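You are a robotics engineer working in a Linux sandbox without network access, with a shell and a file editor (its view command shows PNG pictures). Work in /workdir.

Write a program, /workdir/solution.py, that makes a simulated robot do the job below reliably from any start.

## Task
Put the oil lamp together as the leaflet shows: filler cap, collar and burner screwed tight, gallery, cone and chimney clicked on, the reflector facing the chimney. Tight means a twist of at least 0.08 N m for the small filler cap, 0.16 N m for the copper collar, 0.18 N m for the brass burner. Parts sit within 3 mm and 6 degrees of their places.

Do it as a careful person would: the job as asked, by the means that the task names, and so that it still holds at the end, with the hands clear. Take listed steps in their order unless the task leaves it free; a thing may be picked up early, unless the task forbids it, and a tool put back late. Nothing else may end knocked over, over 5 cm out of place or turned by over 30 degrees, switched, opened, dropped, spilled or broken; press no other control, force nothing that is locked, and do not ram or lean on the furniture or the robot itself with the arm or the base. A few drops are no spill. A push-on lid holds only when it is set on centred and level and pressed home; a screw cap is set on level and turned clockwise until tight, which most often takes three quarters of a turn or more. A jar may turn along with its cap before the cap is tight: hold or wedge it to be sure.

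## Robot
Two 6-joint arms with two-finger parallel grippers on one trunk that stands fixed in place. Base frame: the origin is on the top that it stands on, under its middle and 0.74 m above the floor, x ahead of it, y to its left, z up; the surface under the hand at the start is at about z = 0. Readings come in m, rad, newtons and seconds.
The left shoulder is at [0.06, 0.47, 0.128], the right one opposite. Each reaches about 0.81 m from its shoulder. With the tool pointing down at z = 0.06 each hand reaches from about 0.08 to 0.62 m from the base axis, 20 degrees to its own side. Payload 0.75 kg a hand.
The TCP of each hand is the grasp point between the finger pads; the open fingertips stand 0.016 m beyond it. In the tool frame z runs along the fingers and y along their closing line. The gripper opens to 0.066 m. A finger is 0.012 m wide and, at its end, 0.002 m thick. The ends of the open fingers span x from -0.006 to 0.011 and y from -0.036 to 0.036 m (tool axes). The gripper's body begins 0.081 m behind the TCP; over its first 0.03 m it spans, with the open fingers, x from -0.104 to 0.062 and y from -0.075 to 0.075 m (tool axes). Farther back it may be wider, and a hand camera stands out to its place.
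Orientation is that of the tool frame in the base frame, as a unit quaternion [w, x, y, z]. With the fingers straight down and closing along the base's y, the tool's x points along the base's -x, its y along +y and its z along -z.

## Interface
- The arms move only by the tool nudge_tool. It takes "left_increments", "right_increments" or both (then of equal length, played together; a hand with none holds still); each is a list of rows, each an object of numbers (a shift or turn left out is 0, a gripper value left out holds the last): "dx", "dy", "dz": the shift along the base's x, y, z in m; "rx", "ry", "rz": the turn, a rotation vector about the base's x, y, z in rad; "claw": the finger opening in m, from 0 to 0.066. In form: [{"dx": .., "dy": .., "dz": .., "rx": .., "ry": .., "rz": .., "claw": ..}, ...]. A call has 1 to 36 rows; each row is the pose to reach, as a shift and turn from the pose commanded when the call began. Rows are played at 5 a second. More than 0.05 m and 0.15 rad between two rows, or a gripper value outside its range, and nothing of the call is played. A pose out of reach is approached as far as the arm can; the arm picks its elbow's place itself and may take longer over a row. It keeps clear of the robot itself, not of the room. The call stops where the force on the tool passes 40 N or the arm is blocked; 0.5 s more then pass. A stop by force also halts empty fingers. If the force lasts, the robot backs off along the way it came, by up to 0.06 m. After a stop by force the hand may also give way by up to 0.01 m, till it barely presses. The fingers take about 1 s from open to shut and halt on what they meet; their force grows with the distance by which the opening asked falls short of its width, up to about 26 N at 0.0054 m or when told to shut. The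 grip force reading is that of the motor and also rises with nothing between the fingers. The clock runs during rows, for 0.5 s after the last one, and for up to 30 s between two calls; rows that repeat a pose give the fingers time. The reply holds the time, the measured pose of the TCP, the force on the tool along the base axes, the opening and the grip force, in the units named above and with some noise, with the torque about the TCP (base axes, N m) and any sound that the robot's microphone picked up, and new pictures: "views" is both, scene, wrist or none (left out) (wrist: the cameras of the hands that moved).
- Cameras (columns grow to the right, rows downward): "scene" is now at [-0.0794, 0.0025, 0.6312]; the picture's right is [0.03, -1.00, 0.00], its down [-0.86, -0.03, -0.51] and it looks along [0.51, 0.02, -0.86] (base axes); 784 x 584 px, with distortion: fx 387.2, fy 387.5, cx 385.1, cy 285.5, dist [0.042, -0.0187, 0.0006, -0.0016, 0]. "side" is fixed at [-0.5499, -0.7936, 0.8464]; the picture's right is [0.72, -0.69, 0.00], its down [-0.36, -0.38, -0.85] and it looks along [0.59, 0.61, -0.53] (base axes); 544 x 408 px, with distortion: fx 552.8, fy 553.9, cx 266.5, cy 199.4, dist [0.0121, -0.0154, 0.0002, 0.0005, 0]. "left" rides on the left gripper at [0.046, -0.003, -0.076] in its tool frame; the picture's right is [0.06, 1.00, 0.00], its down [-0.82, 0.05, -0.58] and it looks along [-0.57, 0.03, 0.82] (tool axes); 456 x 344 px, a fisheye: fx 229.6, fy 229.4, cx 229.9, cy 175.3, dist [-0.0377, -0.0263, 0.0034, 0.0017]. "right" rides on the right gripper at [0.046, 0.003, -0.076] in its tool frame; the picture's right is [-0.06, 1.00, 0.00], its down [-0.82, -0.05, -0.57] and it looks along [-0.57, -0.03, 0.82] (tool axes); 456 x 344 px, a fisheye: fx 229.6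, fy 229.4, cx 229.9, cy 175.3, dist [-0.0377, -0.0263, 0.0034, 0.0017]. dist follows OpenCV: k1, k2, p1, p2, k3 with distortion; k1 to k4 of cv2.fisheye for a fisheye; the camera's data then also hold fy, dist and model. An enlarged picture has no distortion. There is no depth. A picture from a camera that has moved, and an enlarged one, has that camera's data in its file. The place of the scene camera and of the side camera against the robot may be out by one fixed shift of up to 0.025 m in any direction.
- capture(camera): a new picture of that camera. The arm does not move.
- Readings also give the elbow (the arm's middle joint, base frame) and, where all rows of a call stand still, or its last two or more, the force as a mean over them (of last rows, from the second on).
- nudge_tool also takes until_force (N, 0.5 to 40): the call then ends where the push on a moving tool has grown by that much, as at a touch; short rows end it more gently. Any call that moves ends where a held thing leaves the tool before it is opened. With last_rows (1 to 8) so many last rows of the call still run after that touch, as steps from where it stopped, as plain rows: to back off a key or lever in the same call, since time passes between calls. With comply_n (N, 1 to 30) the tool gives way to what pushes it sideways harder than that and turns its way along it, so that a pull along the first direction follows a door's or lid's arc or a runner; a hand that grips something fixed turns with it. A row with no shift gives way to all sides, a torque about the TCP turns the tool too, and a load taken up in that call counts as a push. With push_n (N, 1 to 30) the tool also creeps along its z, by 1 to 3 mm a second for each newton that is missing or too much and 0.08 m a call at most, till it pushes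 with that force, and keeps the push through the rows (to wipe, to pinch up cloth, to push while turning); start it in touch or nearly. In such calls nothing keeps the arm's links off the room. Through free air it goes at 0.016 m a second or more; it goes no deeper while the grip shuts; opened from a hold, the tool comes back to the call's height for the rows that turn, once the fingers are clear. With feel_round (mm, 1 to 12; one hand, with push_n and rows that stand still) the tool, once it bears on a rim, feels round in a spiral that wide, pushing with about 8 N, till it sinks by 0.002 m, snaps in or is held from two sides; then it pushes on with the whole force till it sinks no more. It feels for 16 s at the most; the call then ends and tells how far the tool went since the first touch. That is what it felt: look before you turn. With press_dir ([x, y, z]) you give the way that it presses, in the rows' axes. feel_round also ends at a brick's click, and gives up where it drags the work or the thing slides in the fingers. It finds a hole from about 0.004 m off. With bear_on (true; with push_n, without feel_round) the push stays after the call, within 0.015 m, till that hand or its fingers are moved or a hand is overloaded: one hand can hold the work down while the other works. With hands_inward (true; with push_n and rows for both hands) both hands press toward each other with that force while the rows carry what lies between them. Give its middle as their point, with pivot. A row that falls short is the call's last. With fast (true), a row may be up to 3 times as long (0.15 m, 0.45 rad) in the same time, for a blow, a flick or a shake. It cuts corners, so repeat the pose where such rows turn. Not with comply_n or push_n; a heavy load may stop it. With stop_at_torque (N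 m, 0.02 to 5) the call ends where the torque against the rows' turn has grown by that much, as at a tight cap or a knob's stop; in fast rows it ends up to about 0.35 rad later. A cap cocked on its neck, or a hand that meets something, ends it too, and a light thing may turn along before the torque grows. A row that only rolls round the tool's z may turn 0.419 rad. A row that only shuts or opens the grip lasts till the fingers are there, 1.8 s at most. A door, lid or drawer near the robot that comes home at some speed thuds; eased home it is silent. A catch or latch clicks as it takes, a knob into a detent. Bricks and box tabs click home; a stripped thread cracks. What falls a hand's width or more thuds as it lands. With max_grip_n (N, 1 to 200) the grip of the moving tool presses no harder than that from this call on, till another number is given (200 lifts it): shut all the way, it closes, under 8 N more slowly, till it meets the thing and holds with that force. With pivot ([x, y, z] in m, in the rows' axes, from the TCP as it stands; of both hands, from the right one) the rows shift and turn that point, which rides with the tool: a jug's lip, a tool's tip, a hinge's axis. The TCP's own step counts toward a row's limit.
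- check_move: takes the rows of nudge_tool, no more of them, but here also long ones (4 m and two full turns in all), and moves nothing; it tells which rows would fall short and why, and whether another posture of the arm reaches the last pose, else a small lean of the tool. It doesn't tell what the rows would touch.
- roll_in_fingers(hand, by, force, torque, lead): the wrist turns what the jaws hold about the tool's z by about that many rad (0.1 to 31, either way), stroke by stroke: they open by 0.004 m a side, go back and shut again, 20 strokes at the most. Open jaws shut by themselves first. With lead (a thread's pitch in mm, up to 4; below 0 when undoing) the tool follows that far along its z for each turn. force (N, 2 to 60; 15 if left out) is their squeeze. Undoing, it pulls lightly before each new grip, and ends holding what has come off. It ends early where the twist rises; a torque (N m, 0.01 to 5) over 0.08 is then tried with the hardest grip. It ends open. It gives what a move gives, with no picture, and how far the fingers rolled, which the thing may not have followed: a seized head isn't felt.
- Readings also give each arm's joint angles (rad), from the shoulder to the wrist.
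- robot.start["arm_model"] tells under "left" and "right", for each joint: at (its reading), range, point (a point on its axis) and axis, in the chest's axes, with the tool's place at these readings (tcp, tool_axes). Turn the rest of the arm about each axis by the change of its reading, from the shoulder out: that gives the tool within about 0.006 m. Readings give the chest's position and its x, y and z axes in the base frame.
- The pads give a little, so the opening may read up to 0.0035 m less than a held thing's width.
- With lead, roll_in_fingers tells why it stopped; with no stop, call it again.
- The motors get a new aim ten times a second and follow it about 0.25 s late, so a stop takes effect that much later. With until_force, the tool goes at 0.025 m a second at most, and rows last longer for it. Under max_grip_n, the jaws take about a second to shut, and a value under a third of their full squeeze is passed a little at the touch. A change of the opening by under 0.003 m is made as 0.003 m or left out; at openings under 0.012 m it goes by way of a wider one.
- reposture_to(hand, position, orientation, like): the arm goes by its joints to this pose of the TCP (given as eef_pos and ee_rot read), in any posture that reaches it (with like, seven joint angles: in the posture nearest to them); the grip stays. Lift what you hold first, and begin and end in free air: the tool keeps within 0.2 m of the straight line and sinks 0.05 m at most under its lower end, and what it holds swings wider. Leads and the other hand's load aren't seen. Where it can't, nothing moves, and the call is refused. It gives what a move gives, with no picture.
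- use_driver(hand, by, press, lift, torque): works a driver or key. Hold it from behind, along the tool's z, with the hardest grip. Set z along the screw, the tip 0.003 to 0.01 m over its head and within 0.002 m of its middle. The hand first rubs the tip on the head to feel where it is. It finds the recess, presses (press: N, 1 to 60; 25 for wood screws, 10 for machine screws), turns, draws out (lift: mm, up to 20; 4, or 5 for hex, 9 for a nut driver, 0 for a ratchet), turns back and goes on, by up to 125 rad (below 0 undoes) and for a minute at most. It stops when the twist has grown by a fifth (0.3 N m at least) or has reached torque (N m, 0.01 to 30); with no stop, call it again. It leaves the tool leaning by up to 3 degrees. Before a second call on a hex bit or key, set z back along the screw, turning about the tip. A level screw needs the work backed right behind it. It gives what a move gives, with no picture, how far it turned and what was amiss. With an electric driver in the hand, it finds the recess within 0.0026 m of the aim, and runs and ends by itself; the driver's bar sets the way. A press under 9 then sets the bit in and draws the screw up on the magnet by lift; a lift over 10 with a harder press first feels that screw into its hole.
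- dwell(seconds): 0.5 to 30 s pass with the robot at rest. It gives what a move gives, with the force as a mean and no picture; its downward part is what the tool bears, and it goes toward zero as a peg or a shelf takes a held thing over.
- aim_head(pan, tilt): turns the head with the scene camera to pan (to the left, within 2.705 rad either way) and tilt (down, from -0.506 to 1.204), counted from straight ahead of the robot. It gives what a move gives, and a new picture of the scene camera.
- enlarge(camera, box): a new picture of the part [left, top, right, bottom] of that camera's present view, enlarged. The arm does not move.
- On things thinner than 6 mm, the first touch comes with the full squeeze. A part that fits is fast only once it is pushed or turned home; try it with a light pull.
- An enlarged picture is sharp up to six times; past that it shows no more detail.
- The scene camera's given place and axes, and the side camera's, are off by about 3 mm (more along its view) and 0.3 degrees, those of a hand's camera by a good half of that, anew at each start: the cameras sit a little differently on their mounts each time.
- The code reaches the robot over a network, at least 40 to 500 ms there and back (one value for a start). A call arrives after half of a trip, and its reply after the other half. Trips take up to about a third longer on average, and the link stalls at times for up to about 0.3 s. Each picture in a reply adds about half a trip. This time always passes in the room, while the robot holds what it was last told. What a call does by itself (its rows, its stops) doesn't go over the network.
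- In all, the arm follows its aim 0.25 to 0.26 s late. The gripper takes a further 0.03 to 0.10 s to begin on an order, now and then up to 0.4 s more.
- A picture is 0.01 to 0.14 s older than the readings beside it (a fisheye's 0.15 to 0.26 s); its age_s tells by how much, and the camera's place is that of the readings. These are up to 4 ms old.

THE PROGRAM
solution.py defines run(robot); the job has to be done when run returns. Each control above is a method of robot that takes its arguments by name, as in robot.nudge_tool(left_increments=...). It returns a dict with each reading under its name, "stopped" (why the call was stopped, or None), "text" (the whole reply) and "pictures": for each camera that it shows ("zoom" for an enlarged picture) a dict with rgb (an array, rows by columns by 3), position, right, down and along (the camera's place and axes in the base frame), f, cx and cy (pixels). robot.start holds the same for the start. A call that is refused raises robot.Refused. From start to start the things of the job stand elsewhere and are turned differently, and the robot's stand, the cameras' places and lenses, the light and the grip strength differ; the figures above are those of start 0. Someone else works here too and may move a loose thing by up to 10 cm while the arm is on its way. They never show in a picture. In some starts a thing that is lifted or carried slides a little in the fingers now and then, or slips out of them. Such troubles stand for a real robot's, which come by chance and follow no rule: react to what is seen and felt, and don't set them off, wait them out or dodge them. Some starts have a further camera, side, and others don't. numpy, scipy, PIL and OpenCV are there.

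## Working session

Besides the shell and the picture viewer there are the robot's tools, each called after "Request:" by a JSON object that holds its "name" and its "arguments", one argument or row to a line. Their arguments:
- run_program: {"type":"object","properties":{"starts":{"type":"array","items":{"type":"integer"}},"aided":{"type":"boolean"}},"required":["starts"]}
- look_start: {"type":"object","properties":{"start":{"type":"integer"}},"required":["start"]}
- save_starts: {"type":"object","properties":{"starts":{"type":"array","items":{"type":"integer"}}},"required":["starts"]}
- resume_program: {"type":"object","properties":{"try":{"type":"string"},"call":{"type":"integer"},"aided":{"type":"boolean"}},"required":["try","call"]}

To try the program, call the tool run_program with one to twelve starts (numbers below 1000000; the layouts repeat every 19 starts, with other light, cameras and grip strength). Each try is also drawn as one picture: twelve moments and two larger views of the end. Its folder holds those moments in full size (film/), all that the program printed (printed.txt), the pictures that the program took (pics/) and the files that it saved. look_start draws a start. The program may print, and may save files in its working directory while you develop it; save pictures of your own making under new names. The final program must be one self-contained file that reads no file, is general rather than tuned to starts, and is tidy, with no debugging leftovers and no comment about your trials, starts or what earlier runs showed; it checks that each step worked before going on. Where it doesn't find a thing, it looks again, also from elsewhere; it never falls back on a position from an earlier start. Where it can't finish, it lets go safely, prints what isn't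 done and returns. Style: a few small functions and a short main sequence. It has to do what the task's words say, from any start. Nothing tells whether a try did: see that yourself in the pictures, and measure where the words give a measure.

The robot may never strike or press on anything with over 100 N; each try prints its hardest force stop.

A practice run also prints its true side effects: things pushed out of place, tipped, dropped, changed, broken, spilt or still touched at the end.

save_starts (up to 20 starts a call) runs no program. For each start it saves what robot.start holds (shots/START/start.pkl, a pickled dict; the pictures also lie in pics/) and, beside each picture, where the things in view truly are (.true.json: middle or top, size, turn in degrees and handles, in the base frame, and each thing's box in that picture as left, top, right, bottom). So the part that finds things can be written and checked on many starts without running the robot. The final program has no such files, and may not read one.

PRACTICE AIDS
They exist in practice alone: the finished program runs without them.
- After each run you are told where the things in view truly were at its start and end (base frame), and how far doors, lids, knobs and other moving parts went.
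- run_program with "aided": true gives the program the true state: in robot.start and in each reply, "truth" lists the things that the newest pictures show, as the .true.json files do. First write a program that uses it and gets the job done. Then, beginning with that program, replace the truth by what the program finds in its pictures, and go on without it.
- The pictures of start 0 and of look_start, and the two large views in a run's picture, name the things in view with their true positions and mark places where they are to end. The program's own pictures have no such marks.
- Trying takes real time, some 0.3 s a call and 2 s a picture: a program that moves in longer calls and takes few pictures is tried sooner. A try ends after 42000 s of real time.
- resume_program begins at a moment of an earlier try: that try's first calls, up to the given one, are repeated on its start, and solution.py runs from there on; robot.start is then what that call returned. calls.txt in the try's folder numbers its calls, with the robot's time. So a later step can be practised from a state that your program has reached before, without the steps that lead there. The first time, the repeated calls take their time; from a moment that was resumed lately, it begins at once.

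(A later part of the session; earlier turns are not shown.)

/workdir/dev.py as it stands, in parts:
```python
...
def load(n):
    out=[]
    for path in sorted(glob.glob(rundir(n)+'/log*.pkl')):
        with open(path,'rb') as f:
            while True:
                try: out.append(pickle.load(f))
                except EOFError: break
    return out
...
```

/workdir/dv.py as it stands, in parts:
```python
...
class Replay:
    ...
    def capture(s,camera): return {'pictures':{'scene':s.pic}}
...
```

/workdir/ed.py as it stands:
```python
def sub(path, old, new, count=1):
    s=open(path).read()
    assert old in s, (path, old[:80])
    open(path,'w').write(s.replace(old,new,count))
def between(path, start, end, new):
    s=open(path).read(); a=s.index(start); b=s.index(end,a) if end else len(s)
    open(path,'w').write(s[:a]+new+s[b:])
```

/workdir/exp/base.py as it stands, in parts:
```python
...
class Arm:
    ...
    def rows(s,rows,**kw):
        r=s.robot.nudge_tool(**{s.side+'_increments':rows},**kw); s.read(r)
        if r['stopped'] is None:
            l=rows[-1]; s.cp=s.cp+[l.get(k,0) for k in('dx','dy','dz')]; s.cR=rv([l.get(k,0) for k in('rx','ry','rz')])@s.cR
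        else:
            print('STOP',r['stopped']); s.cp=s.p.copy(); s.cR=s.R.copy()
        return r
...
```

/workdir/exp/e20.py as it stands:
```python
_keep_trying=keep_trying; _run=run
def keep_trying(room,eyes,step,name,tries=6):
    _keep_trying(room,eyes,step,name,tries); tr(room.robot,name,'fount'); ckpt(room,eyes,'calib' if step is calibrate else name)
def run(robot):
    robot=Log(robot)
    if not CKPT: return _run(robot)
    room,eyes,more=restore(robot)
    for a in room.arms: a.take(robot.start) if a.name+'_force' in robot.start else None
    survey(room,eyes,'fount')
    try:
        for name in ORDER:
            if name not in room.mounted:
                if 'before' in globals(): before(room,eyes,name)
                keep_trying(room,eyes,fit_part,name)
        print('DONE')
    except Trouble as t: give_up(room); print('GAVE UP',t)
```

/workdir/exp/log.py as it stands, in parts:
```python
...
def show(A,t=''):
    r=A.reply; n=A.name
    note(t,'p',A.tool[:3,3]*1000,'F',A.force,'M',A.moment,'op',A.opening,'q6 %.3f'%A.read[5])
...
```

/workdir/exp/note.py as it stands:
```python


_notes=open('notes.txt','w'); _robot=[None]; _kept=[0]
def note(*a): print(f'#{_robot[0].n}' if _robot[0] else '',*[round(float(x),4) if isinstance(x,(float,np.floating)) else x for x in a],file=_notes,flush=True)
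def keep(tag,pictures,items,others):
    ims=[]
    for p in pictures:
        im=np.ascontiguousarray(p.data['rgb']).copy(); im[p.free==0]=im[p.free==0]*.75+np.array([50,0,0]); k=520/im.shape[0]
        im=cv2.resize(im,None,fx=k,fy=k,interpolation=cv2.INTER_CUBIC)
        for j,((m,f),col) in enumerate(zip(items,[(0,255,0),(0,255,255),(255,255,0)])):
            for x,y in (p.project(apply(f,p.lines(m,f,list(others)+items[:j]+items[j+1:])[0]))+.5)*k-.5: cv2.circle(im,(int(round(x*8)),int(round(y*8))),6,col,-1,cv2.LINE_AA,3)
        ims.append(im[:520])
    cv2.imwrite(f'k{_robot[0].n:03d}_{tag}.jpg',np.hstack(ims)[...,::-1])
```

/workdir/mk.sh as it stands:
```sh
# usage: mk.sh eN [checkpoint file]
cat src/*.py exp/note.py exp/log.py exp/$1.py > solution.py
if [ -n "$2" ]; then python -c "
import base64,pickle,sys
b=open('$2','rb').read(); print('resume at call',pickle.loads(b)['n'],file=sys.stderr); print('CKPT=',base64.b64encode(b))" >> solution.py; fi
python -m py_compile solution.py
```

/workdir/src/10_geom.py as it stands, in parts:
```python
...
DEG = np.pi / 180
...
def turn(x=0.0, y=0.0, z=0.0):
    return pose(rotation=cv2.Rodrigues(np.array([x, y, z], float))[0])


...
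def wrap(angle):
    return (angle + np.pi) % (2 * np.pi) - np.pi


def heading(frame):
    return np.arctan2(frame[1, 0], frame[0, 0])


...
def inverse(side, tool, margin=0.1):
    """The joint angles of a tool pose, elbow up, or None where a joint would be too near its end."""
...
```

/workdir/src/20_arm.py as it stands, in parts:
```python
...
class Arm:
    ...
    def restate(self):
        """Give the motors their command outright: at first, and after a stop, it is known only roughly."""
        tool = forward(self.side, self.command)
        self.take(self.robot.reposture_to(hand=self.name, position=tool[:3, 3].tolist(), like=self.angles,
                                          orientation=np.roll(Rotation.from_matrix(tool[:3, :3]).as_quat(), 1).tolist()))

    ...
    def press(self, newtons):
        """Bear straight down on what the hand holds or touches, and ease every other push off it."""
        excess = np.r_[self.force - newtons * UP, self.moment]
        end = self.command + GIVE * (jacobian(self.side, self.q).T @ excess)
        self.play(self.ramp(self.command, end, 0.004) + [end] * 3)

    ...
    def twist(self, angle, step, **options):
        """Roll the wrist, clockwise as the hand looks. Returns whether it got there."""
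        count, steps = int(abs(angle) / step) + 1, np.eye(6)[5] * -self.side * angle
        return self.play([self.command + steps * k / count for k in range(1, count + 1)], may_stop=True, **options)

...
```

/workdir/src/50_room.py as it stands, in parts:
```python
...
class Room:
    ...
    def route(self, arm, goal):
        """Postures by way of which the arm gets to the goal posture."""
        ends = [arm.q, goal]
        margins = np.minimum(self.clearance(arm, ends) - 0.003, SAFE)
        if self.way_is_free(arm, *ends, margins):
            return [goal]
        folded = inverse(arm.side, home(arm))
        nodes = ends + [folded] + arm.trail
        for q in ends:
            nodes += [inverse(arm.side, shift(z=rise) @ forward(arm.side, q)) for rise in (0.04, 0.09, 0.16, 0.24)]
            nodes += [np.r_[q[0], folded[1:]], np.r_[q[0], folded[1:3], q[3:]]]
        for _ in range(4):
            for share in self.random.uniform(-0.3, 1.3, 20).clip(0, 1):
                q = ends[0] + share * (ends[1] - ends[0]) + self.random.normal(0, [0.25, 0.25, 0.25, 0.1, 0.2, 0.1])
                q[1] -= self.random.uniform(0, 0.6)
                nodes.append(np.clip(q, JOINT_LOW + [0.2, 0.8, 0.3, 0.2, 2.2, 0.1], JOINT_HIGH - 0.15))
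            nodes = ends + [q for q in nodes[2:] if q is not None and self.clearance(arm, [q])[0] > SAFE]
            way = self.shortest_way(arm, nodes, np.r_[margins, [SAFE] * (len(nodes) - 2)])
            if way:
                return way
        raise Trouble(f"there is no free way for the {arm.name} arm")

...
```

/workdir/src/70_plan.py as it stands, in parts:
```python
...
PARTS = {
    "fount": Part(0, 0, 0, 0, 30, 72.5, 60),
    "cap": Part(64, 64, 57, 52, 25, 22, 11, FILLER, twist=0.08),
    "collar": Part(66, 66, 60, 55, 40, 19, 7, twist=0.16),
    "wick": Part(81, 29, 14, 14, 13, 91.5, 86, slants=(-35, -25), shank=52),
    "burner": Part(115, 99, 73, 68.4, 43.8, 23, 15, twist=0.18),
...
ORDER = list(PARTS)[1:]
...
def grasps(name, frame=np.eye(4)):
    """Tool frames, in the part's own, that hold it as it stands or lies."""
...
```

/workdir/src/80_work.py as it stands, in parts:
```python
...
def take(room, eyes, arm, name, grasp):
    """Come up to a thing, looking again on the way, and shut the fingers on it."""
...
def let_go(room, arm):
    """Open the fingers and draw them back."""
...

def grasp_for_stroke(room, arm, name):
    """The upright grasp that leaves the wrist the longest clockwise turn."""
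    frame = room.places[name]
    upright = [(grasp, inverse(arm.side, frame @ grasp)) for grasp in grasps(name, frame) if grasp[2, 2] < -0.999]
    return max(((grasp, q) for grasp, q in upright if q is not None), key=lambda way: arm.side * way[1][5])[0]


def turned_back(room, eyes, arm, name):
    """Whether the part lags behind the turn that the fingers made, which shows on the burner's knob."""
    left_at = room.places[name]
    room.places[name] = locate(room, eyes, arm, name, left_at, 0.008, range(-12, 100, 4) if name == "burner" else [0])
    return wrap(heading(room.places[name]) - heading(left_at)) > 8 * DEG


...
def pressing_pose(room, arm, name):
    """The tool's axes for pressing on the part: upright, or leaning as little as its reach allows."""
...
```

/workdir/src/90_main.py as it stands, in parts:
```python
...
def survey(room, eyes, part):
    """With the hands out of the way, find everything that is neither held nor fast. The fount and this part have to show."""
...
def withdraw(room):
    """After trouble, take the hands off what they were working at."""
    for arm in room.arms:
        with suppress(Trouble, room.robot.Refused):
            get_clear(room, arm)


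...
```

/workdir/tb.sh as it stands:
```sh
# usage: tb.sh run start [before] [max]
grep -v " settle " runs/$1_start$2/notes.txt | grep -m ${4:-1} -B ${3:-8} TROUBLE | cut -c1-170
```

```bash
cd /workdir && for r in runs/06[1-6]_*; do echo == $r; cat $r/printed.txt | cut -c1-900; done
```

```text
== runs/061_start153
cap mrad:Mz(yaw,fount yaw) 0:0.00(79,-38) 0:0.06(79,-38) 2:0.00(79,-38) 7:0.07(79,-38) 14:0.00(79,-38) 21:0.05(79,-38) 23:0.05(79,-38) 24:0.09(79,-38) 37:0.08(79,-38) 38:0.12(79,-38) 42:0.09(79,-38) 52:0.08(79,-38) 61:0.04(79,-38) 66:0.06(79,-38) 72:0.11(79,-38) 79:0.08(79,-38) 87:0.05(79,-38) 106:0.05(79,-38) 112:0.07(79,-38) 120:0.17(79,-38) 138:0.12(79,-38) 154:0.15(79,-38) 171:0.14(79,-38) 178:0.14(79,-38) 192:0.13(79,-38) 211:0.14(79,-38)
== runs/062_start170
cap air [-0.01  0.    0.   -0.02 -0.02] op 0.0224 mrad:Mz(yaw,fount yaw) -3:0.14(174,-43) 0:0.19(174,-43) 21:0.20(172,-43) 30:0.20(172,-43) 49:0.19(171,-43) 55:0.25(171,-43) 69:0.23(171,-43) 84:0.23(171,-43) 100:0.24(171,-43) 145:0.15(171,-43) 182:0.16(171,-43) 215:0.16(171,-43) 252:0.13(171,-43) 294:0.10(171,-43) 323:0.12(171,-43) 365:0.06(171,-43) 407:0.03(171,-43) 435:0.07(171,-43) 479:-0.01(171,-43) 517:-0.01(171,-43) 554:-0.04(171,-43) 575:0.07(171,-43) 604:0.12(171,-43) 622:0.29(171,-43)
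== runs/063_start170
collar air [-0.    0.    0.   -0.02 -0.02] op 0.0361 mrad:Mz(yaw,fount yaw) 0:0.09(21,-52) 0:0.14(21,-52) 0:0.18(21,-52) 0:0.27(21,-53) 0:0.33(21,-53) 18:0.32(20,-53) 18:0.33(20,-53) 23:0.36(20,-53) 32:0.33(19,-53) 61:0.44(18,-53) 65:0.62(18,-53)
== runs/064_start170
burner air [-0.    0.   -0.01  0.    0.  ] op 0.0384 mrad:Mz(yaw,fount yaw) 0:-0.02(-78,-64) 5:0.05(-78,-64) 7:0.06(-78,-64) 14:0.11(-78,-64) 14:0.09(-78,-64) 20:0.12(-78,-64) 27:0.17(-78,-64) 34:0.20(-79,-64) 41:0.21(-79,-64) 73:0.22(-79,-64) 103:0.29(-80,-64) 136:0.32(-82,-64) 176:0.28(-84,-64) 206:0.30(-86,-64) 228:0.39(-87,-64) 260:0.49(-88,-64)
== runs/065_start170
burner deg:Mz 0:-0.05 -2:-0.25 -2:-0.03 -3:-0.10 -3:0.03 -3:0.05 -2:0.07 -2:0.01 -3:-0.17 -4:-0.20 -6:-0.21 -10:-0.11 -12:-0.09 -15:-0.10 -18:-0.10 -21:-0.07 -24:-0.11 -26:-0.18 -29:-0.26 -31:-0.27 wrist -55.57690612768985
burner deg:Mz -34:-0.25 -34:0.02 -32:0.15 -30:0.16 -28:0.13 -26:0.19 -23:0.16 -21:0.16 -19:0.19 -17:0.18 -15:0.23 -13:0.26 -10:0.28 -8:0.29 -6:0.26 -4:0.31 -2:0.29 0:0.30 2:0.24 4:0.32 5:0.37 7:0.45 8:0.55 9:0.58 10:0.59 11:0.61 wrist -4.18259190445501
cap deg:Mz 0:-0.01 -2:-0.15 -5:-0.16 -8:-0.13 -10:-0.10 -14:-0.10 -17:-0.08 -20:-0.06 -23:-0.04 -26:-0.02 -29:-0.03 -32:-0.04 -35:-0.05 -38:-0.03 -41:-0.04 -44:-0.03 -47:0.00 -50:0.01 -53:-0.03 -56:-0.04 wrist -56.95200483600383
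cap deg:Mz -59:-0.05 -57:0.02 -55:0.01 -53:0.03 -51:0.04 -49:0.05 -47:0.03 -45:0.02 -42:0.01 -40:0.02 -38:0.01 -36:0.05 -34:0.06 -32:0.04 -30:0.02 -28:0.05 -25:0.06 -23:0.02 -21:0.03 -19:0.04 -17:0.08 -16:0.07 -14:0.11 -12:0.10 -10:0.12 -9:0.15 -8:0.14 -8:0.13 -7:0.06 -7:0.04 -6:0.13 -4:0.12 -3:0.13 -1:0.15 1:0.18 2:0.31 wrist 21.543213096918954
== runs/066_start210
burner air [0.   0.04 0.01 0.   0.01] op 0.0388 mrad:Mz(yaw,fount yaw) 0:0.01(-56,-48) 1:0.10(-56,-48) 1:0.07(-56,-48) 19:0.04(-56,-48) 22:0.08(-56,-48) 29:0.10(-57,-48) 31:0.10(-57,-48) 36:0.12(-57,-48) 50:0.15(-57,-48) 89:0.12(-57,-48) 131:0.03(-57,-48) 157:0.08(-57,-48) 200:0.04(-57,-48) 221:0.15(-57,-48) 274:0.03(-56,-48) 303:0.10(-56,-48) 316:0.29(-57,-48) 337:0.39(-58,-48) 366:0.49(-58,-48) 406:0.44(-58,-48) 427:0.57(-59,-48)
```

```bash
cd /workdir && cat > t40.py <<'EOF'
import pickle,glob,sys,numpy as np
def calls(d):
    for f in sorted(glob.glob(d+'/log_*.pkl')):
        h=open(f,'rb')
        while True:
            try: yield pickle.load(h)
            except Exception: break
a,b=int(sys.argv[2]),int(sys.argv[3])
for n,name,kw,r in calls(sys.argv[1]):
    if a<=n<=b and name=='nudge_tool':
        s='left' if 'left_increments' in kw else 'right'; rows=kw[s+'_increments']
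        if r[s+'_opening']<.05: print(n,len(rows),'rz %.2f'%rows[-1]['rz'],rows[-1].get('claw'),kw.get('stop_at_torque'),'op',r[s+'_opening'],'gf',r[s+'_grip_force'],'F',r[s+'_force'],'M',r[s+'_moment'],'q6',r[s+'_joint angles'][6],'z',r[s+'_eef_pos'][2],str(r['stopped'])[:18])
EOF
python t40.py runs/069_start225 495 598; echo; python t40.py runs/070_start225 555 685
```

```text
500 2 rz 0.00 0.0 None op 0.0429 gf 29.2 F [0.2, 1.2, 3.3] M [-0.17, 0.02, -0.01] q6 -1.592 z 0.097 None
501 4 rz -0.00 None None op 0.0429 gf 29.5 F [-0.2, 0.8, 3.1] M [-0.14, 0.01, 0.02] q6 -1.592 z 0.097 None
502 33 rz 1.76 None 0.06 op 0.0429 gf 28.7 F [1.0, -0.6, 0.6] M [-0.07, 0.5, 0.03] q6 2.93 z 0.096 None
503 5 rz -0.00 None None op 0.0429 gf 28.9 F [-0.2, 2.5, 5.2] M [-0.05, 0.16, 0.02] q6 2.932 z 0.096 None
515 2 rz 0.00 0.0 None op 0.0402 gf 29.0 F [-0.2, -0.5, 0.8] M [-0.17, 0.02, -0.03] q6 -2.826 z 0.0945 None
516 5 rz -0.00 None None op 0.0402 gf 28.8 F [-1.1, -0.8, 2.0] M [0.13, -0.06, 0.01] q6 -2.826 z 0.0944 None
517 36 rz 1.35 None 0.06 op 0.0386 gf 24.2 F [-0.5, 0.6, -0.5] M [-0.05, 0.03, 0.07] q6 2.11 z 0.0927 None
518 6 rz -0.82 None 0.06 op 0.0386 gf 24.2 F [-0.1, -1.1, 1.0] M [0.02, 0.03, 0.03] q6 2.934 z 0.0924 None
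519 4 rz 0.00 None None op 0.0386 gf 24.1 F [-0.6, -0.2, 3.1] M [0.15, 0.05, 0.01] q6 2.934 z 0.0922 None
531 2 rz 0.00 0.0 None op 0.0397 gf 29.9 F [0.5, -0.3, -0.1] M [-0.1, -0.02, -0.01] q6 -2.707 z 0.093 None
532 4 rz -0.00 None None op 0.0397 gf 28.4 F [0.2, 1.8, 4.1] M [-0.01, -0.02, 0.02] q6 -2.705 z 0.0929 None
533 36 rz 1.33 None 0.06 op 0.0386 gf 25.7 F [-1.3, -3.9, 1.5] M [0.28, -0.07, 0.04] q6 2.234 z 0.0912 None
534 5 rz -0.69 None 0.06 op 0.0386 gf 25.2 F [1.2, 0.2, 6.0] M [-0.01, 0.26, 0.03] q6 2.922 z 0.091 None
535 5 rz -0.00 None None op 0.0386 gf 25.5 F [0.2, -0.1, 2.2] M [-0.04, 0.11, 0.04] q6 2.925 z 0.091 None
547 2 rz 0.00 0.0 None op 0.0429 gf 28.6 F [1.5, 2.9, 2.5] M [-0.18, -0.05, 0.03] q6 -2.95 z 0.0932 None
548 4 rz 0.00 None None op 0.0429 gf 28.5 F [-0.5, 0.6, 8.5] M [-0.1, 0.19, -0.03] q6 -2.948 z 0.0932 None
549 36 rz 1.36 None 0.06 op 0.0429 gf 28.0 F [-0.5, -1.8, 1.7] M [0.19, -0.01, -0.19] q6 -0.035 z 0.0924 stopped in row 23 
550 4 rz -0.02 None None op 0.0429 gf 29.0 F [1.6, 4.3, 4.0] M [-0.15, -0.18, -0.04] q6 -0.037 z 0.0924 None
562 2 rz 0.00 0.0 None op 0.0429 gf 28.9 F [0.7, 2.7, 3.6] M [-0.24, 0.0, -0.01] q6 -1.627 z 0.0926 None
563 5 rz -0.00 None None op 0.0429 gf 28.9 F [1.5, -0.9, 14.1] M [-0.29, 0.1, 0.01] q6 -1.627 z 0.0925 None
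564 24 rz -0.70 None 0.335 op 0.0429 gf 28.8 F [-0.4, -2.0, 4.6] M [0.15, 0.08, -0.02] q6 -1.532 z 0.0925 stopped in row 6 (
565 4 rz -0.00 None None op 0.0429 gf 28.5 F [0.1, 0.5, 3.1] M [0.15, 0.0, -0.01] q6 -1.532 z 0.0925 None
580 2 rz 0.00 0.0 None op 0.0429 gf 29.0 F [-1.2, -1.1, 3.2] M [-0.04, -0.03, 0.01] q6 -1.543 z 0.0929 None
581 7 rz 0.00 None None op 0.0429 gf 28.7 F [-1.3, -1.6, 17.4] M [-0.01, 0.01, -0.01] q6 -1.543 z 0.0928 None
582 4 rz -0.00 None None op 0.0429 gf 29.1 F [1.1, 1.3, 16.3] M [0.02, -0.05, 0.02] q6 -1.543 z 0.0928 None
583 24 rz -0.70 None 0.576 op 0.0378 gf 24.8 F [3.0, 6.6, 9.8] M [0.03, -0.04, 0.53] q6 -0.902 z 0.0864 None
584 7 rz 0.06 None None op 0.0378 gf 24.5 F [-1.8, -5.9, 7.4] M [-0.29, 0.04, -0.02] q6 -0.897 z 0.0864 None

561 2 rz 0.00 0.0 None op 0.0429 gf 29.0 F [-0.7, -1.0, 3.5] M [0.01, -0.01, 0.05] q6 -2.899 z 0.0943 None
562 4 rz 0.01 None None op 0.0429 gf 29.2 F [-0.5, -0.9, 3.2] M [0.13, -0.05, -0.01] q6 -2.899 z 0.0943 None
563 36 rz 1.28 None 0.06 op 0.0429 gf 29.1 F [-0.4, -1.8, 2.4] M [0.21, 0.09, -0.27] q6 0.175 z 0.0934 stopped in row 24 
564 4 rz -0.04 None None op 0.0429 gf 28.4 F [0.3, 1.2, 2.6] M [0.03, -0.23, -0.05] q6 0.171 z 0.0934 None
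575 2 rz 0.00 0.0 None op 0.0429 gf 28.7 F [-0.4, -1.8, 1.5] M [0.12, -0.1, 0.01] q6 -1.422 z 0.0921 None
576 5 rz 0.00 None None op 0.0429 gf 28.8 F [-0.2, -1.0, 7.8] M [0.13, -0.04, -0.03] q6 -1.422 z 0.0921 None
577 24 rz -0.70 None 0.365 op 0.0429 gf 28.3 F [-0.7, -1.9, 0.9] M [0.12, -0.01, -0.01] q6 -1.354 z 0.0921 stopped in row 5 (
578 4 rz -0.00 None None op 0.0429 gf 29.0 F [0.1, 0.4, 1.4] M [0.15, -0.1, -0.01] q6 -1.354 z 0.0921 None
593 2 rz 0.00 0.0 None op 0.0416 gf 28.5 F [0.0, -0.7, 0.8] M [-0.13, -0.01, 0.01] q6 -2.934 z 0.0911 None
594 8 rz -0.00 None None op 0.0416 gf 28.4 F [0.9, 2.6, 16.3] M [-0.13, 0.04, 0.0] q6 -2.934 z 0.0903 None
595 17 rz -0.50 None 0.54 op 0.0389 gf 27.2 F [-0.6, -2.5, 5.3] M [0.31, 0.0, 0.02] q6 -2.546 z 0.0853 stopped in row 17 
596 4 rz 0.00 None None op 0.0389 gf 27.6 F [0.0, 0.6, -1.3] M [0.35, 0.0, -0.01] q6 -2.546 z 0.0853 None
621 2 rz 0.00 0.0 None op 0.0429 gf 29.2 F [0.4, -1.7, 2.2] M [-0.06, -0.05, 0.03] q6 -2.866 z 0.094 None
622 4 rz 0.00 None None op 0.0429 gf 28.8 F [0.7, 0.1, 7.1] M [-0.17, 0.01, -0.02] q6 -2.868 z 0.094 None
623 36 rz 1.31 None 0.06 op 0.0429 gf 29.0 F [-1.0, -1.5, 3.3] M [0.07, 0.0, -0.33] q6 -2.819 z 0.094 stopped in row 2 (
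624 4 rz -0.04 None None op 0.0429 gf 29.2 F [-0.1, -1.0, 1.5] M [0.07, -0.14, 0.02] q6 -2.822 z 0.094 None
635 2 rz 0.00 0.0 None op 0.0416 gf 29.0 F [0.7, 0.2, 9.6] M [-0.24, -0.05, -0.03] q6 -2.829 z 0.0906 None
636 4 rz -0.00 None None op 0.0416 gf 29.0 F [0.9, 1.7, 8.8] M [-0.12, -0.05, 0.02] q6 -2.829 z 0.0906 None
637 24 rz -0.70 None 0.335 op 0.0416 gf 28.7 F [-1.3, -1.3, 0.7] M [0.03, 0.06, -0.13] q6 -2.728 z 0.0902 stopped in row 5 (
638 5 rz -0.01 None None op 0.0416 gf 27.9 F [0.5, 0.9, 0.1] M [0.09, -0.13, -0.03] q6 -2.73 z 0.0902 None
650 2 rz 0.00 0.0 None op 0.041 gf 28.8 F [0.3, -1.5, 3.2] M [-0.01, -0.08, 0.0] q6 -3.009 z 0.0931 None
651 7 rz 0.00 None None op 0.0408 gf 28.5 F [0.1, 1.6, 16.2] M [-0.06, 0.09, 0.11] q6 -3.014 z 0.0926 None
652 17 rz -0.50 None 0.54 op 0.0405 gf 28.2 F [0.0, -0.5, 2.4] M [0.07, 0.05, -0.02] q6 -2.754 z 0.0883 stopped in row 12 
653 4 rz -0.00 None None op 0.0405 gf 27.4 F [1.2, 1.5, 2.8] M [0.08, 0.12, 0.02] q6 -2.756 z 0.0883 None
667 2 rz 0.00 0.0 None op 0.0429 gf 29.0 F [0.1, -1.4, 2.5] M [-0.08, -0.11, 0.02] q6 -2.611 z 0.0926 None
668 7 rz 0.00 None None op 0.0429 gf 28.8 F [-0.1, -1.0, 16.9] M [0.07, -0.03, -0.06] q6 -2.609 z 0.0925 None
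669 4 rz -0.01 None None op 0.0429 gf 28.7 F [-0.2, 0.5, 16.2] M [0.1, 0.04, 0.03] q6 -2.609 z 0.0925 None
670 24 rz -0.70 None 0.648 op 0.0381 gf 25.1 F [-0.4, -2.8, 4.6] M [0.31, -0.02, 0.07] q6 -2.203 z 0.0869 stopped in row 18 
671 4 rz 0.01 None None op 0.0381 gf 24.8 F [-0.7, -0.3, -1.1] M [0.46, 0.02, -0.06] q6 -2.204 z 0.0869 None
```

```bash
cd /workdir && cat > e1.py <<'EOF'
from ed import *
between('src/80_work.py','def nip_up(','def pressing_pose(','''def nip_up(room, eyes, arm, name):
    """Give a tight part a short, harder twist toward the end of its thread."""
    take(room, eyes, arm, name, grasp_for_stroke(room, arm, name))
    arm.press(9)
    show(arm, "nip")
    arm.twist(0.35, 0.03, stop_at_torque=3.5 * PARTS[name].twist)
    show(arm, "nipped")
    let_go(room, arm)
    arm.restate()
    turned_back(room, eyes, arm, name)


''')
EOF
python e1.py; cat exp/e20.py > exp/e38.py; cat >> exp/e38.py <<'EOF'

ORDER[:]=ORDER[:4]
_nip=nip_up
def nip_up(room,eyes,arm,name):
    robot=room.robot
    def rel():
        robot.capture(camera=arm.name); return np.array([robot.T[name]['yaw']-robot.T['fount']['yaw'],robot.T['fount']['yaw']])
    a=rel(); out=[]
    for _ in range(5):
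        h=heading(room.places[name])
        try: _nip(room,eyes,arm,name)
        except Trouble as t: out.append(str(t)); withdraw(room); survey(room,eyes,name)
        b=rel(); d=(a-b+180)%360-180; a=b
        out.append('%d(f%d,seen %.0f)'%(d[0],d[1],wrap(h-heading(room.places[name]))/DEG))
    print(name,'nips',*out)
EOF
sh mk.sh e38; sh tb.sh 071 234 8 1 | cut -c1-200;  sh tb.sh 071 238 8 2 | cut -c1-200
```

```text
#508 locate burner 0.8333 [ 0.18 -0.21  1.06 -0.4  -0.07  1.09]
#509 locate fount 0.8108 [-0.61  0.99  1.03  0.38 -0.17  2.69]
#509 SEAT burner -0.0505
#511 locate burner 0.8499 [-0.21  0.71 -0.74  0.03  0.04  0.5 ]
#513 locate burner 0.8704 [-0.05 -0.43  0.68  0.1   0.06 -1.22]
#517 at grasp [ 0.75 -0.62 -0.25] [ 0.1 -0.9  2. ]
#518 grip burner 0.0429
#525 locate burner 0.4469 [-0.41  0.13  3.36 -0.3  -0.77 43.  ]
#525 TROUBLE burner the burner is not where it was
#418   seen cone 0.7967 True [ 162.28 -296.3     0.06] -0.0019 0.0502 [49]
#418 missing []
#419 in place wick 0.8812 [ 0.7  -0.47  0.46 -0.11 -0.75 -1.06]
#419    T wick [0.239, 0.002, 0.064] -18.0 0 
#419    T fount [0.241, 0.006, 0.033] -37.0 0 
#419 CKPT wick
#419 PICK burner right 0.0
#421 locate burner 0.1144 [ -3.37  -6.82  -1.72   0.42   0.27 -52.87]
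#421 TROUBLE burner the burner is not where it was
--
#558 grip burner 0.0428
#560 !! {'stopped': 'stopped in row 17 (left hand): the torque grew by the amount asked; the commanded pose is now the measured 
#565 locate burner 0.463 [-0.36 -0.25  4.7   0.94 -0.66 -9.65]
#570 locate burner 0.8559 [ 0.36 -2.06  2.92 -0.99  0.15 31.84]
#573 locate burner 0.8201 [-0.48  0.74 -0.32 -0.03 -0.28 -0.15]
#575 at grasp [ 0.59  0.45 -0.55] [-0.5 -0.5  1. ]
#576 grip burner 0.0409
#579 !! {'left hand out of reach, approached as far as the arm can': 'row 5 (row 5: joint 6 at its end (1 is at the shoulder); s
#581 TROUBLE burner the left arm does not reach a pose
```

```bash
cd /workdir && python -c "
import cv2,numpy as np
fs=['runs/071_start234/k508_locate.jpg','runs/071_start234/k525_locate.jpg','runs/071_start238/k565_locate.jpg','runs/070_start225/k600_locate.jpg']
cv2.imwrite('v1.png',np.hstack([cv2.resize(cv2.imread(f),(400,400)) for f in fs]))"; python t40.py runs/071_start234 500 525
```

```text
501 2 rz 0.00 0.0 None op 0.0429 gf 32.7 F [0.2, 0.7, 2.0] M [-0.04, -0.02, -0.02] q6 2.515 z 0.0957 None
502 5 rz -0.00 None None op 0.0429 gf 32.9 F [-0.3, 1.5, 9.8] M [0.0, 0.18, -0.04] q6 2.517 z 0.0956 None
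503 24 rz -0.70 None 0.375 op 0.0429 gf 32.8 F [-1.2, 0.4, 4.5] M [-0.04, 0.04, -0.06] q6 2.438 z 0.0955 stopped in row 5 (
504 5 rz -0.01 None None op 0.0427 gf 33.0 F [0.5, 1.9, -2.4] M [-0.11, -0.21, 0.05] q6 2.436 z 0.0955 None
518 2 rz 0.00 0.0 None op 0.0429 gf 32.3 F [0.2, 2.3, 2.7] M [-0.06, -0.08, -0.02] q6 2.447 z 0.0947 None
519 8 rz -0.00 None None op 0.0429 gf 33.1 F [1.0, -4.4, 17.5] M [0.14, 0.09, -0.02] q6 2.447 z 0.0945 None
520 17 rz -0.50 None 0.56 op 0.0378 gf 31.2 F [2.0, -5.7, 8.9] M [-0.1, -0.15, 0.54] q6 2.011 z 0.0876 None
521 7 rz 0.07 None None op 0.0378 gf 30.6 F [-2.1, 5.0, 5.9] M [0.3, -0.03, 0.0] q6 2.004 z 0.0877 None
```

View /workdir/v1.png

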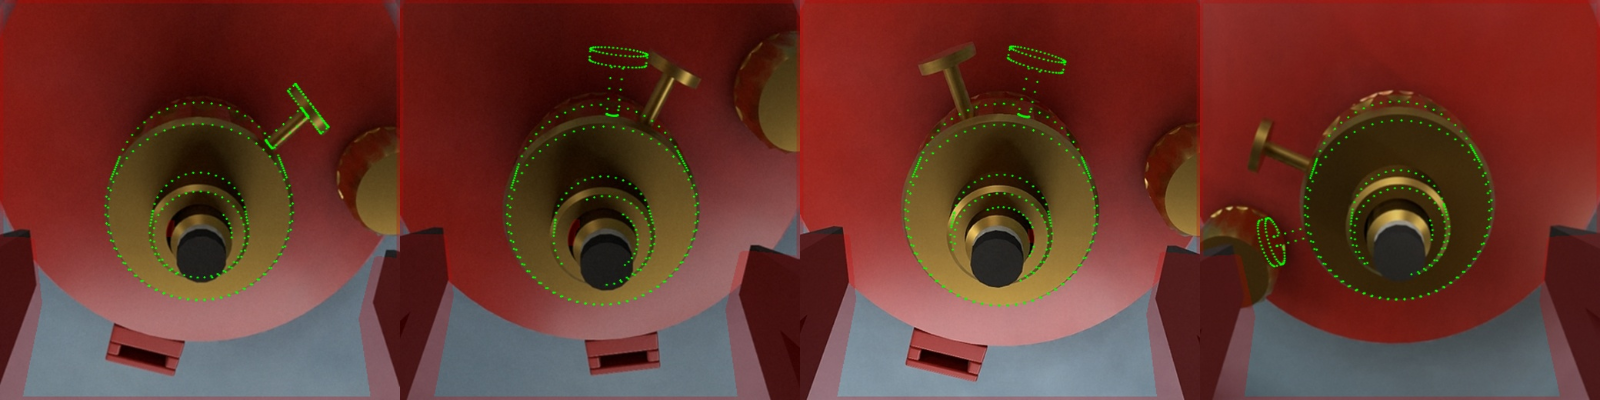

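```bash
cd /workdir && cat > e1.py <<'EOF'
from ed import *
between('src/80_work.py','def nip_up(','def pressing_pose(','''def nip_up(room, eyes, arm, name):
    """Give a tight part a short, harder twist toward the end of its thread."""
    seat = room.places[name]
    take(room, eyes, arm, name, grasp_for_stroke(room, arm, name))
    arm.press(9)
    show(arm, "nip")
    arm.twist(0.35, 0.03, stop_at_torque=3.5 * PARTS[name].twist)
    show(arm, "nipped")
    let_go(room, arm)
    arm.restate()
    room.places[name] = seat


''')
sub('exp/e38.py',"'%d(f%d,seen %.0f)'%(d[0],d[1],wrap(h-heading(room.places[name]))/DEG)","'%d(f%d)'%tuple(d)")
EOF
python e1.py; sh mk.sh e38
```

```text
(no output)
```

Request:
{"name": "run_program", "arguments": {
  "starts": [225,234],
  "aided": true
}}

```text
start 225: the program ran to its end; ended at 1216 s after 620 calls; force stops 0; side effects: none; picture: runs/072_start225/film.png
truly, at the start (base frame, m): lamp fount middle [0.195, -0.048, 0.033], turned -44.0 degrees; lamp wick middle [0.292, 0.394, 0.056], turned -123.0 degrees; tin reflector middle [0.246, 0.335, 0.097], turned -123.0 degrees; small filler cap middle [0.005, 0.293, 0.01], turned -122.0 degrees; copper collar middle [0.242, 0.198, 0.013], turned 140.0 degrees; brass burner middle [0.366, 0.067, 0.017], turned 141.0 degrees; pronged gallery middle [0.385, -0.219, 0.007], turned 115.0 degrees; flame cone middle [0.05, 0.168, 0.016], turned 131.0 degrees; glass chimney middle [0.132, -0.272, 0.034], turned -157.0 degrees; leaflet middle [0.537, 0.055, 0.133], turned -88.0 degrees; wick holder middle [0.267, 0.355, 0.023], turned -123.0 degrees
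truly, at the end (base frame, m): lamp fount middle [0.185, -0.03, 0.033], turned -46.0 degrees; lamp wick middle [0.182, -0.033, 0.063], turned -41.0 degrees; tin reflector middle [0.246, 0.335, 0.097], turned -123.0 degrees; small filler cap middle [0.137, -0.007, 0.062], turned -122.0 degrees; copper collar middle [0.182, -0.033, 0.068], turned 105.0 degrees; brass burner middle [0.18, -0.028, 0.085], turned 109.0 degrees; pronged gallery middle [0.385, -0.219, 0.007], turned 115.0 degrees; flame cone middle [0.05, 0.168, 0.016], turned 131.0 degrees; glass chimney middle [0.132, -0.272, 0.034], turned -157.0 degrees; wick holder middle [0.267, 0.355, 0.023], turned -123.0 degrees; leaflet middle [0.43, -0.731, 0.133], turned 0.0 degrees
collar: the collar is not where it was
burner nips 1(f0) 0(f2) 0(f0) 0(f1) 1(f0)
The lamp is put together.

start 234: the program ran to its end; ended at 1464 s after 598 calls; force stops 0; side effects: none; picture: runs/072_start234/film.png
truly, at the start (base frame, m): lamp fount middle [0.233, 0.065, 0.033], turned 15.0 degrees; lamp wick middle [0.346, 0.35, 0.056], turned -96.0 degrees; tin reflector middle [0.332, 0.277, 0.097], turned -96.0 degrees; small filler cap middle [0.084, 0.061, 0.01], turned -68.0 degrees; copper collar middle [0.08, 0.236, 0.013], turned 4.0 degrees; brass burner middle [0.12, -0.168, 0.017], turned -132.0 degrees; pronged gallery middle [0.223, -0.139, 0.007], turned -116.0 degrees; flame cone middle [0.312, -0.082, 0.016], turned 87.0 degrees; glass chimney middle [0.33, -0.318, 0.034], turned -85.0 degrees; wick holder middle [0.341, 0.304, 0.023], turned -96.0 degrees; leaflet middle [0.514, -0.014, 0.133], turned -82.0 degrees
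truly, at the end (base frame, m): lamp fount middle [0.223, 0.027, 0.033], turned -49.0 degrees; lamp wick middle [0.22, 0.024, 0.064], turned -11.0 degrees; tin reflector middle [0.331, 0.277, 0.097], turned -96.0 degrees; small filler cap middle [0.176, 0.052, 0.062], turned 125.0 degrees; copper collar middle [0.22, 0.024, 0.068], turned 26.0 degrees; brass burner middle [0.214, 0.021, 0.086], turned -158.0 degrees; pronged gallery middle [0.223, -0.139, 0.007], turned -116.0 degrees; flame cone middle [0.312, -0.082, 0.016], turned 87.0 degrees; glass chimney middle [0.33, -0.318, 0.034], turned -85.0 degrees; wick holder middle [0.341, 0.304, 0.023], turned -96.0 degrees; leaflet middle [0.48, -0.781, 0.133], turned 0.0 degrees
burner nips 1(f0) 6(f0) 1(f-1) 1(f0) 0(f0)
The lamp is put together.
```

```bash
cd /workdir && for s in 225 234; do awk '/CKPT wick/{f=1} f' runs/072_start$s/notes.txt | grep -E 'T burner|pressed|twisted|nip|stopped' | cut -c1-130; echo; done;  awk '/CKPT wick/{f=1} f' runs/071_start234/notes.txt | grep -E 'T burner|T fount' | cut -c1-130
```

```text
#456    T burner [0.181, -0.026, 0.09] 126.0 0 
#467 twisted p [186.96 -32.08  93.24] F [0.2 0.2 5.8] M [-0.13  0.35  0.05] op 0.0429 q6 2.920
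#471    T burner [0.18, -0.034, 0.089] -139.0 0 
#484 twisted p [186.91 -31.66  93.07] F [1.1 0.9 2.5] M [-0.14  0.03  0.02] op 0.0405 q6 2.925
#488    T burner [0.182, -0.036, 0.088] -112.0 0 
#503 twisted p [185.82 -31.15  91.84] F [ 1.   2.3 -0.4] M [-0.04 -0.18  0.04] op 0.04 q6 2.922
#507    T burner [0.184, -0.036, 0.086] -74.0 0 
#518 !! {'stopped': 'stopped in row 23 (right hand): the torque grew by the amount asked; the commanded pose is now the measured
#518 twisted p [185.22 -33.55  92.93] F [-0.2 -2.1  1.4] M [ 0.18 -0.02 -0.2 ] op 0.0429 q6 -0.010
#522    T burner [0.18, -0.025, 0.085] 120.0 0 
#531 pressed p [184.83 -32.09  90.49] F [-0.14 -0.7  10.59] M [-0.12  0.01  0.  ] op 0.0429 q6 -1.606
#532 !! {'stopped': 'stopped in row 6 (right hand): the torque grew by the amount asked; the commanded pose is now the measured 
#532 twisted p [184.82 -31.99  90.51] F [-0.4 -1.5  1. ] M [ 0.03  0.04 -0.06] op 0.0429 q6 -1.497
#536    T burner [0.18, -0.025, 0.085] 114.0 0 
#538 SEAT burner 0.4374
#547 nip p [185.32 -32.29  90.19] F [-0.05  1.04 13.8 ] M [-0.27  0.11 -0.01] op 0.0429 q6 -1.497
#548 nipped p [184.61 -32.1   86.89] F [0.3 1.1 5.8] M [-0.07  0.02 -0.03] op 0.0386 q6 -1.145
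#561 nip p [184.85 -31.97  90.08] F [-0.24 -1.72  8.91] M [ 0.06 -0.01  0.  ] op 0.0429 q6 -1.480
#562 nipped p [184.14 -32.66  87.89] F [ 0.  -1.4  3.3] M [-0.01 -0.01 -0.05] op 0.0394 q6 -1.133
#576 nip p [185.83 -33.87  91.83] F [ 0.    0.09 13.33] M [-0.06  0.08  0.03] op 0.0429 q6 -1.436
#577 nipped p [187.21 -36.19  88.32] F [ 0.6 -0.5  6.2] M [-0.12  0.08  0.1 ] op 0.0386 q6 -1.094
#590 nip p [184.91 -33.01  90.58] F [-0.1  -1.12 10.3 ] M [0.1  0.01 0.01] op 0.0429 q6 -1.435
#591 nipped p [184.81 -33.39  87.  ] F [1.4 2.5 4.2] M [-0.05 -0.06  0.1 ] op 0.0392 q6 -1.101
#605 nip p [184.5  -34.05  90.42] F [-0.56 -1.38 10.85] M [ 0.25 -0.15  0.02] op 0.0429 q6 -1.419
#606 nipped p [184.48 -34.19  86.01] F [1.5 3.8 5.6] M [-0.09  0.03  0.09] op 0.0389 q6 -1.080
#620    T burner [0.18, -0.028, 0.085] 109.0 0 
#620 CKPT burner

#422    T burner [0.216, 0.018, 0.09] -147.0 0 
#434 twisted p [217.24  24.48  94.19] F [ 0.4 -1.6 -0.3] M [0.08 0.05 0.04] op 0.0429 q6 -2.920
#438    T burner [0.219, 0.016, 0.089] -106.0 0 
#452 twisted p [216.91  25.4   92.69] F [0.6 0.1 0.9] M [0.06 0.08 0.03] op 0.0406 q6 -2.925
#456    T burner [0.222, 0.016, 0.087] -78.0 0 
#470 twisted p [217.65  24.04  91.59] F [ 1.2 -4.5  2.5] M [ 0.08 -0.03  0.02] op 0.0398 q6 -2.923
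#474    T burner [0.226, 0.018, 0.086] -41.0 0 
#485 !! {'stopped': 'stopped in row 14 (left hand): the torque grew by the amount asked; the commanded pose is now the measured 
#485 twisted p [217.06  25.62  90.34] F [0.  1.1 0.6] M [ 0.03 -0.01 -0.09] op 0.0429 q6 1.155
#489    T burner [0.216, 0.019, 0.086] -143.0 0 
#500 pressed p [216.24  25.71  90.75] F [ 1.28 -3.88 10.38] M [ 0.14 -0.09  0.05] op 0.0429 q6 2.726
#501 !! {'stopped': 'stopped in row 7 (left hand): the torque grew by the amount asked; the commanded pose is now the measured o
#501 twisted p [216.33  25.9   90.75] F [0.4 0.2 4.9] M [ 0.    0.02 -0.03] op 0.0429 q6 2.602
#505    T burner [0.215, 0.02, 0.086] -150.0 0 
#507 SEAT burner -0.176
#516 nip p [215.84  24.87  91.68] F [ 0.49 -1.32 15.25] M [0.28 0.22 0.08] op 0.0429 q6 2.609
#517 nipped p [214.21  23.77  89.36] F [ 1.  -3.9  9.3] M [0.13 0.05 0.12] op 0.04 q6 2.271
#534 nip p [215.77  24.45  92.42] F [ 1.21 -1.14  8.91] M [-0.07 -0.05 -0.03] op 0.0429 q6 2.594
#535 nipped p [213.53  23.13  91.78] F [ 0.7 -3.9  5.4] M [0.14 0.07 0.14] op 0.041 q6 2.264
#549 nip p [215.71  25.89  90.09] F [ 0.22  0.03 14.14] M [0.11 0.17 0.  ] op 0.0429 q6 2.470
#550 nipped p [214.4   25.32  86.51] F [ 2.2 -6.7  4.7] M [ 0.05 -0.02  0.09] op 0.0386 q6 2.128
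#568 nip p [215.61  26.21  91.13] F [ 0.7  -0.17 12.19] M [ 0.22  0.2  -0.04] op 0.0429 q6 2.477
#569 nipped p [213.87  25.08  89.56] F [ 1.9 -3.4  7.8] M [-0.02  0.01  0.18] op 0.04 q6 2.142
#583 nip p [215.4   26.14  91.99] F [ 0.3  -1.91 12.49] M [0.17 0.16 0.03] op 0.0429 q6 2.463
#584 nipped p [213.96  25.45  89.64] F [-1.3 -0.5  7.7] M [-0.17 -0.09  0.14] op 0.04 q6 2.129
#598    T burner [0.214, 0.021, 0.086] -158.0 0 
#598 CKPT burner

#420    T burner [0.223, 0.018, 0.09] -159.0 0 
#420    T fount [0.231, 0.023, 0.033] -39.0 0 
#436    T burner [0.227, 0.014, 0.089] -106.0 0 
#436    T fount [0.231, 0.023, 0.033] -39.0 0 
#454    T burner [0.23, 0.014, 0.087] -77.0 0 
#454    T fount [0.231, 0.024, 0.033] -39.0 0 
#473    T burner [0.232, 0.018, 0.086] -41.0 0 
#473    T fount [0.231, 0.025, 0.033] -40.0 0 
#490    T burner [0.222, 0.019, 0.086] -154.0 0 
#490    T fount [0.23, 0.025, 0.033] -37.0 0 
#507    T burner [0.222, 0.02, 0.086] -158.0 0 
#507    T fount [0.23, 0.025, 0.033] -37.0 0 
#509 SEAT burner -0.0505
#552    T burner [0.221, 0.021, 0.086] -160.0 0 
#552    T fount [0.229, 0.027, 0.033] -36.0 0 
#566    T burner [0.221, 0.022, 0.086] -160.0 0 
#566    T fount [0.229, 0.028, 0.033] -36.0 0 
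#568 SEAT burner -0.3262
#613    T burner [0.219, 0.026, 0.086] -167.0 0 
#613    T fount [0.228, 0.03, 0.033] -38.0 0 
#613 CKPT burner
```

```bash
cd /workdir && grep -n -A22 '^def grasps' src/70_plan.py | cut -c1-160; cat > t41.py <<'EOF'
import pickle,glob,sys,numpy as np,cv2
from scipy.spatial.transform import Rotation as R
def calls(d):
    for f in sorted(glob.glob(d+'/log_*.pkl')):
        h=open(f,'rb')
        while True:
            try: yield pickle.load(h)
            except Exception: break
P={}
for d in sorted(glob.glob('runs/069_*')+glob.glob('runs/07[12]_*')):
    T={}
    for n,name,kw,r in calls(d):
        if name=='nudge_tool':
            s='left' if 'left_increments' in kw else 'right'; rows=kw[s+'_increments']
            if rows[-1].get('claw')==0:
                p=np.array(r[s+'_eef_pos']); M=R.from_quat(np.roll(r[s+'_ee_rot'],-1)).as_matrix()
                k=min((k for k in T if k in('cap','collar','burner','fount','wick')),key=lambda k:np.linalg.norm(np.array(T[k]['centre'])+[0,0,{'fount':.04,'wick':.04}.get(k,.007)]-p))
                P.setdefault(k,[]).append(((np.degrees(np.arctan2(M[1,1],M[0,1]))-T[k]['yaw'])%180,r[s+'_opening']*1e3,(p[2]-T[k]['centre'][2])*1e3))
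        for t in r.get('truth',[]): T[t['name'].split()[-1]]=t
im=np.full((900,960,3),255,np.uint8)
for j,(k,w) in enumerate((('cap',25),('collar',40),('burner',44))):
    for a,o,z in P[k]:
        if o>w-7: cv2.circle(im,(int(30+a*5),int(j*300+20+(w-o)*40)),3,(0,0,200),-1)
    cv2.line(im,(0,j*300+20),(960,j*300+20),(0,0,0)); cv2.putText(im,k,(5,j*300+15),0,.5,(0,0,0))
for a in range(0,181,15): cv2.line(im,(30+a*5,0),(30+a*5,900),(200,200,200))
cv2.imwrite('v1.png',im)
EOF
python t41.py
```

```text
68:def grasps(name, frame=np.eye(4)):
69-    """Tool frames, in the part's own, that hold it as it stands or lies."""
70-    part, tilt, spins = PARTS[name], lean(frame), np.arange(0, 360, 15) * DEG
71-    if name == "reflector":
72-        return reflector_grasps(tilt > 0.6)
73-    if tilt < 0.6:
74-        found = [grasp_at(part.grasp, spin, slant) for spin in spins for slant in part.slants]
75-    elif tilt > 2.7:
76-        found = [grasp_at(part.waist, spin, slant, 0.005) for spin in spins for slant in (160, 180, 200)]
77-    else:
78-        spins = np.arctan2(frame[2, 1], frame[2, 0]) + np.array([0, 15, -15, 180, 195, 165]) * DEG
79-        found = [grasp_at(part.waist, spin, way * slant, 0.003 * (name != "chimney"))
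80-                 for spin in spins for way in (1, -1) for slant in (52, 65, 80, 95, 110, 125, 140, 155)]
81-    return [grasp for grasp in found if name != "burner" or meets_only_waist(name, grasp)]
82-
83-
84-def off_the_table(name, frame, grasp):
85-    """The grasp, drawn back till the open fingers keep off the table, or None where they would lose their hold."""
86-    tool = frame @ grasp
87-    lowest = apply(tool, hand(spare_opening(name)).skin)[:, 2].min()
88-    back = max((0.0005 if name == "reflector" else 0.002) - lowest, 0) / max(-tool[2, 2], 0.1)
89-    return grasp @ shift(z=-back) if back < (0.005 if lean(frame) < 0.6 or name == "chimney" else 0.01) else None
90-
```

View /workdir/v1.png

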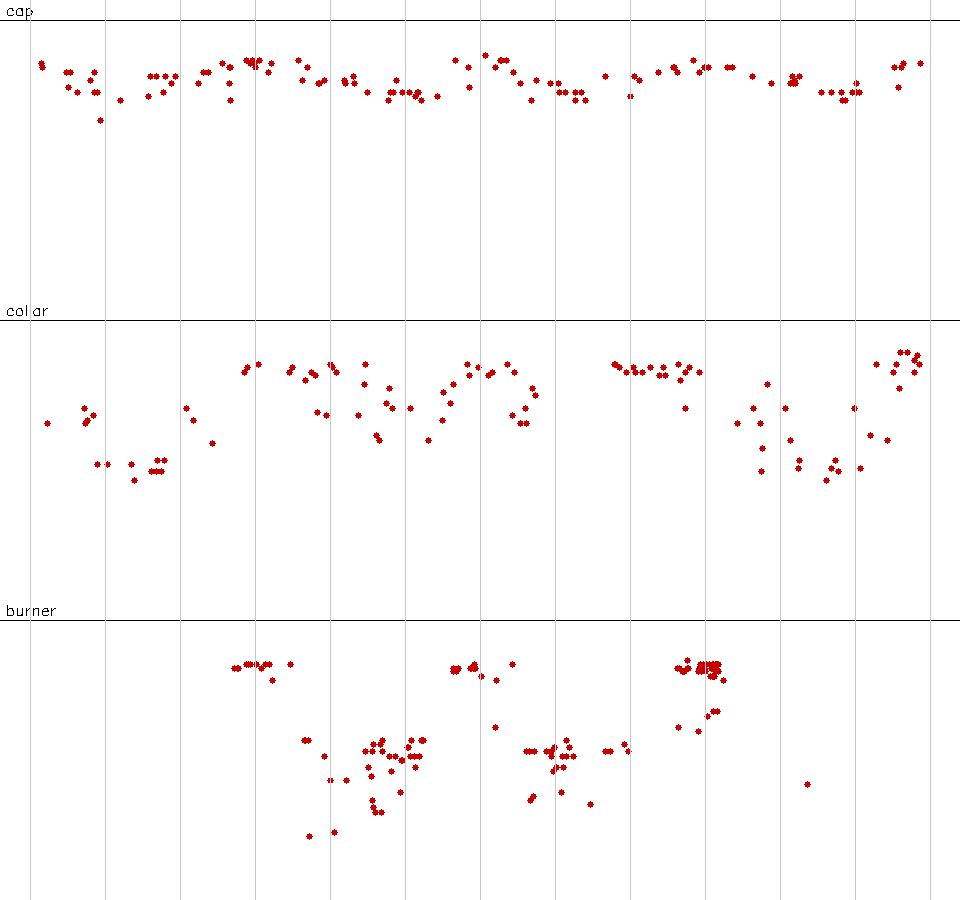

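```bash
cd /workdir && cat > e1.py <<'EOF'
from ed import *
between('src/80_work.py','def nip_up(','def pressing_pose(','''def nip_up(room, eyes, arm, name):
    """Give a tight part a short, harder twist, with the fingers between its ribs."""
    seat = room.places[name]
    take(room, eyes, arm, name, grasp_for_stroke(room, arm, name, between_ribs=True))
    arm.press(9)
    show(arm, "nip")
    arm.twist(0.5, 0.03, stop_at_torque=2.8 * PARTS[name].twist)
    show(arm, "nipped")
    let_go(room, arm)
    arm.restate()
    room.places[name] = seat


''')
between('src/80_work.py','def grasp_for_stroke(','def turned_back(','''def grasp_for_stroke(room, arm, name, between_ribs=False):
    """The upright grasp that leaves the wrist the longest clockwise turn. The ribs stand 45 degrees apart."""
    frame = room.places[name]
    upright = [(grasp, inverse(arm.side, frame @ grasp)) for grasp in grasps(name, frame) if grasp[2, 2] < -0.999]
    if between_ribs:
        upright = [(grasp, q) for grasp, q in upright if round(heading(grasp) / DEG) % 45 == 15]
    return max(((grasp, q) for grasp, q in upright if q is not None), key=lambda way: arm.side * way[1][5])[0]


''')
sub('exp/e38.py',"range(5)","range(4)")
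EOF
python e1.py; sh mk.sh e38; grep -n -A3 '^def heading' src/*.py; grep -n -A5 '^def grasp_at' src/*.py
```

```text
src/10_geom.py:67:def heading(frame):
src/10_geom.py-68-    return np.arctan2(frame[1, 0], frame[0, 0])
src/10_geom.py-69-
src/10_geom.py-70-
src/70_plan.py:47:def grasp_at(height, spin, slant, back=0.0):
src/70_plan.py-48-    """A tool frame that aims at the part's axis at this height (mm), slant degrees from its top."""
src/70_plan.py-49-    return shift(z=height * MM) @ turn(z=spin) @ turn(y=np.pi + slant * DEG) @ shift(z=-back)
src/70_plan.py-50-
src/70_plan.py-51-
src/70_plan.py-52-def reflector_grasps(fallen):
```

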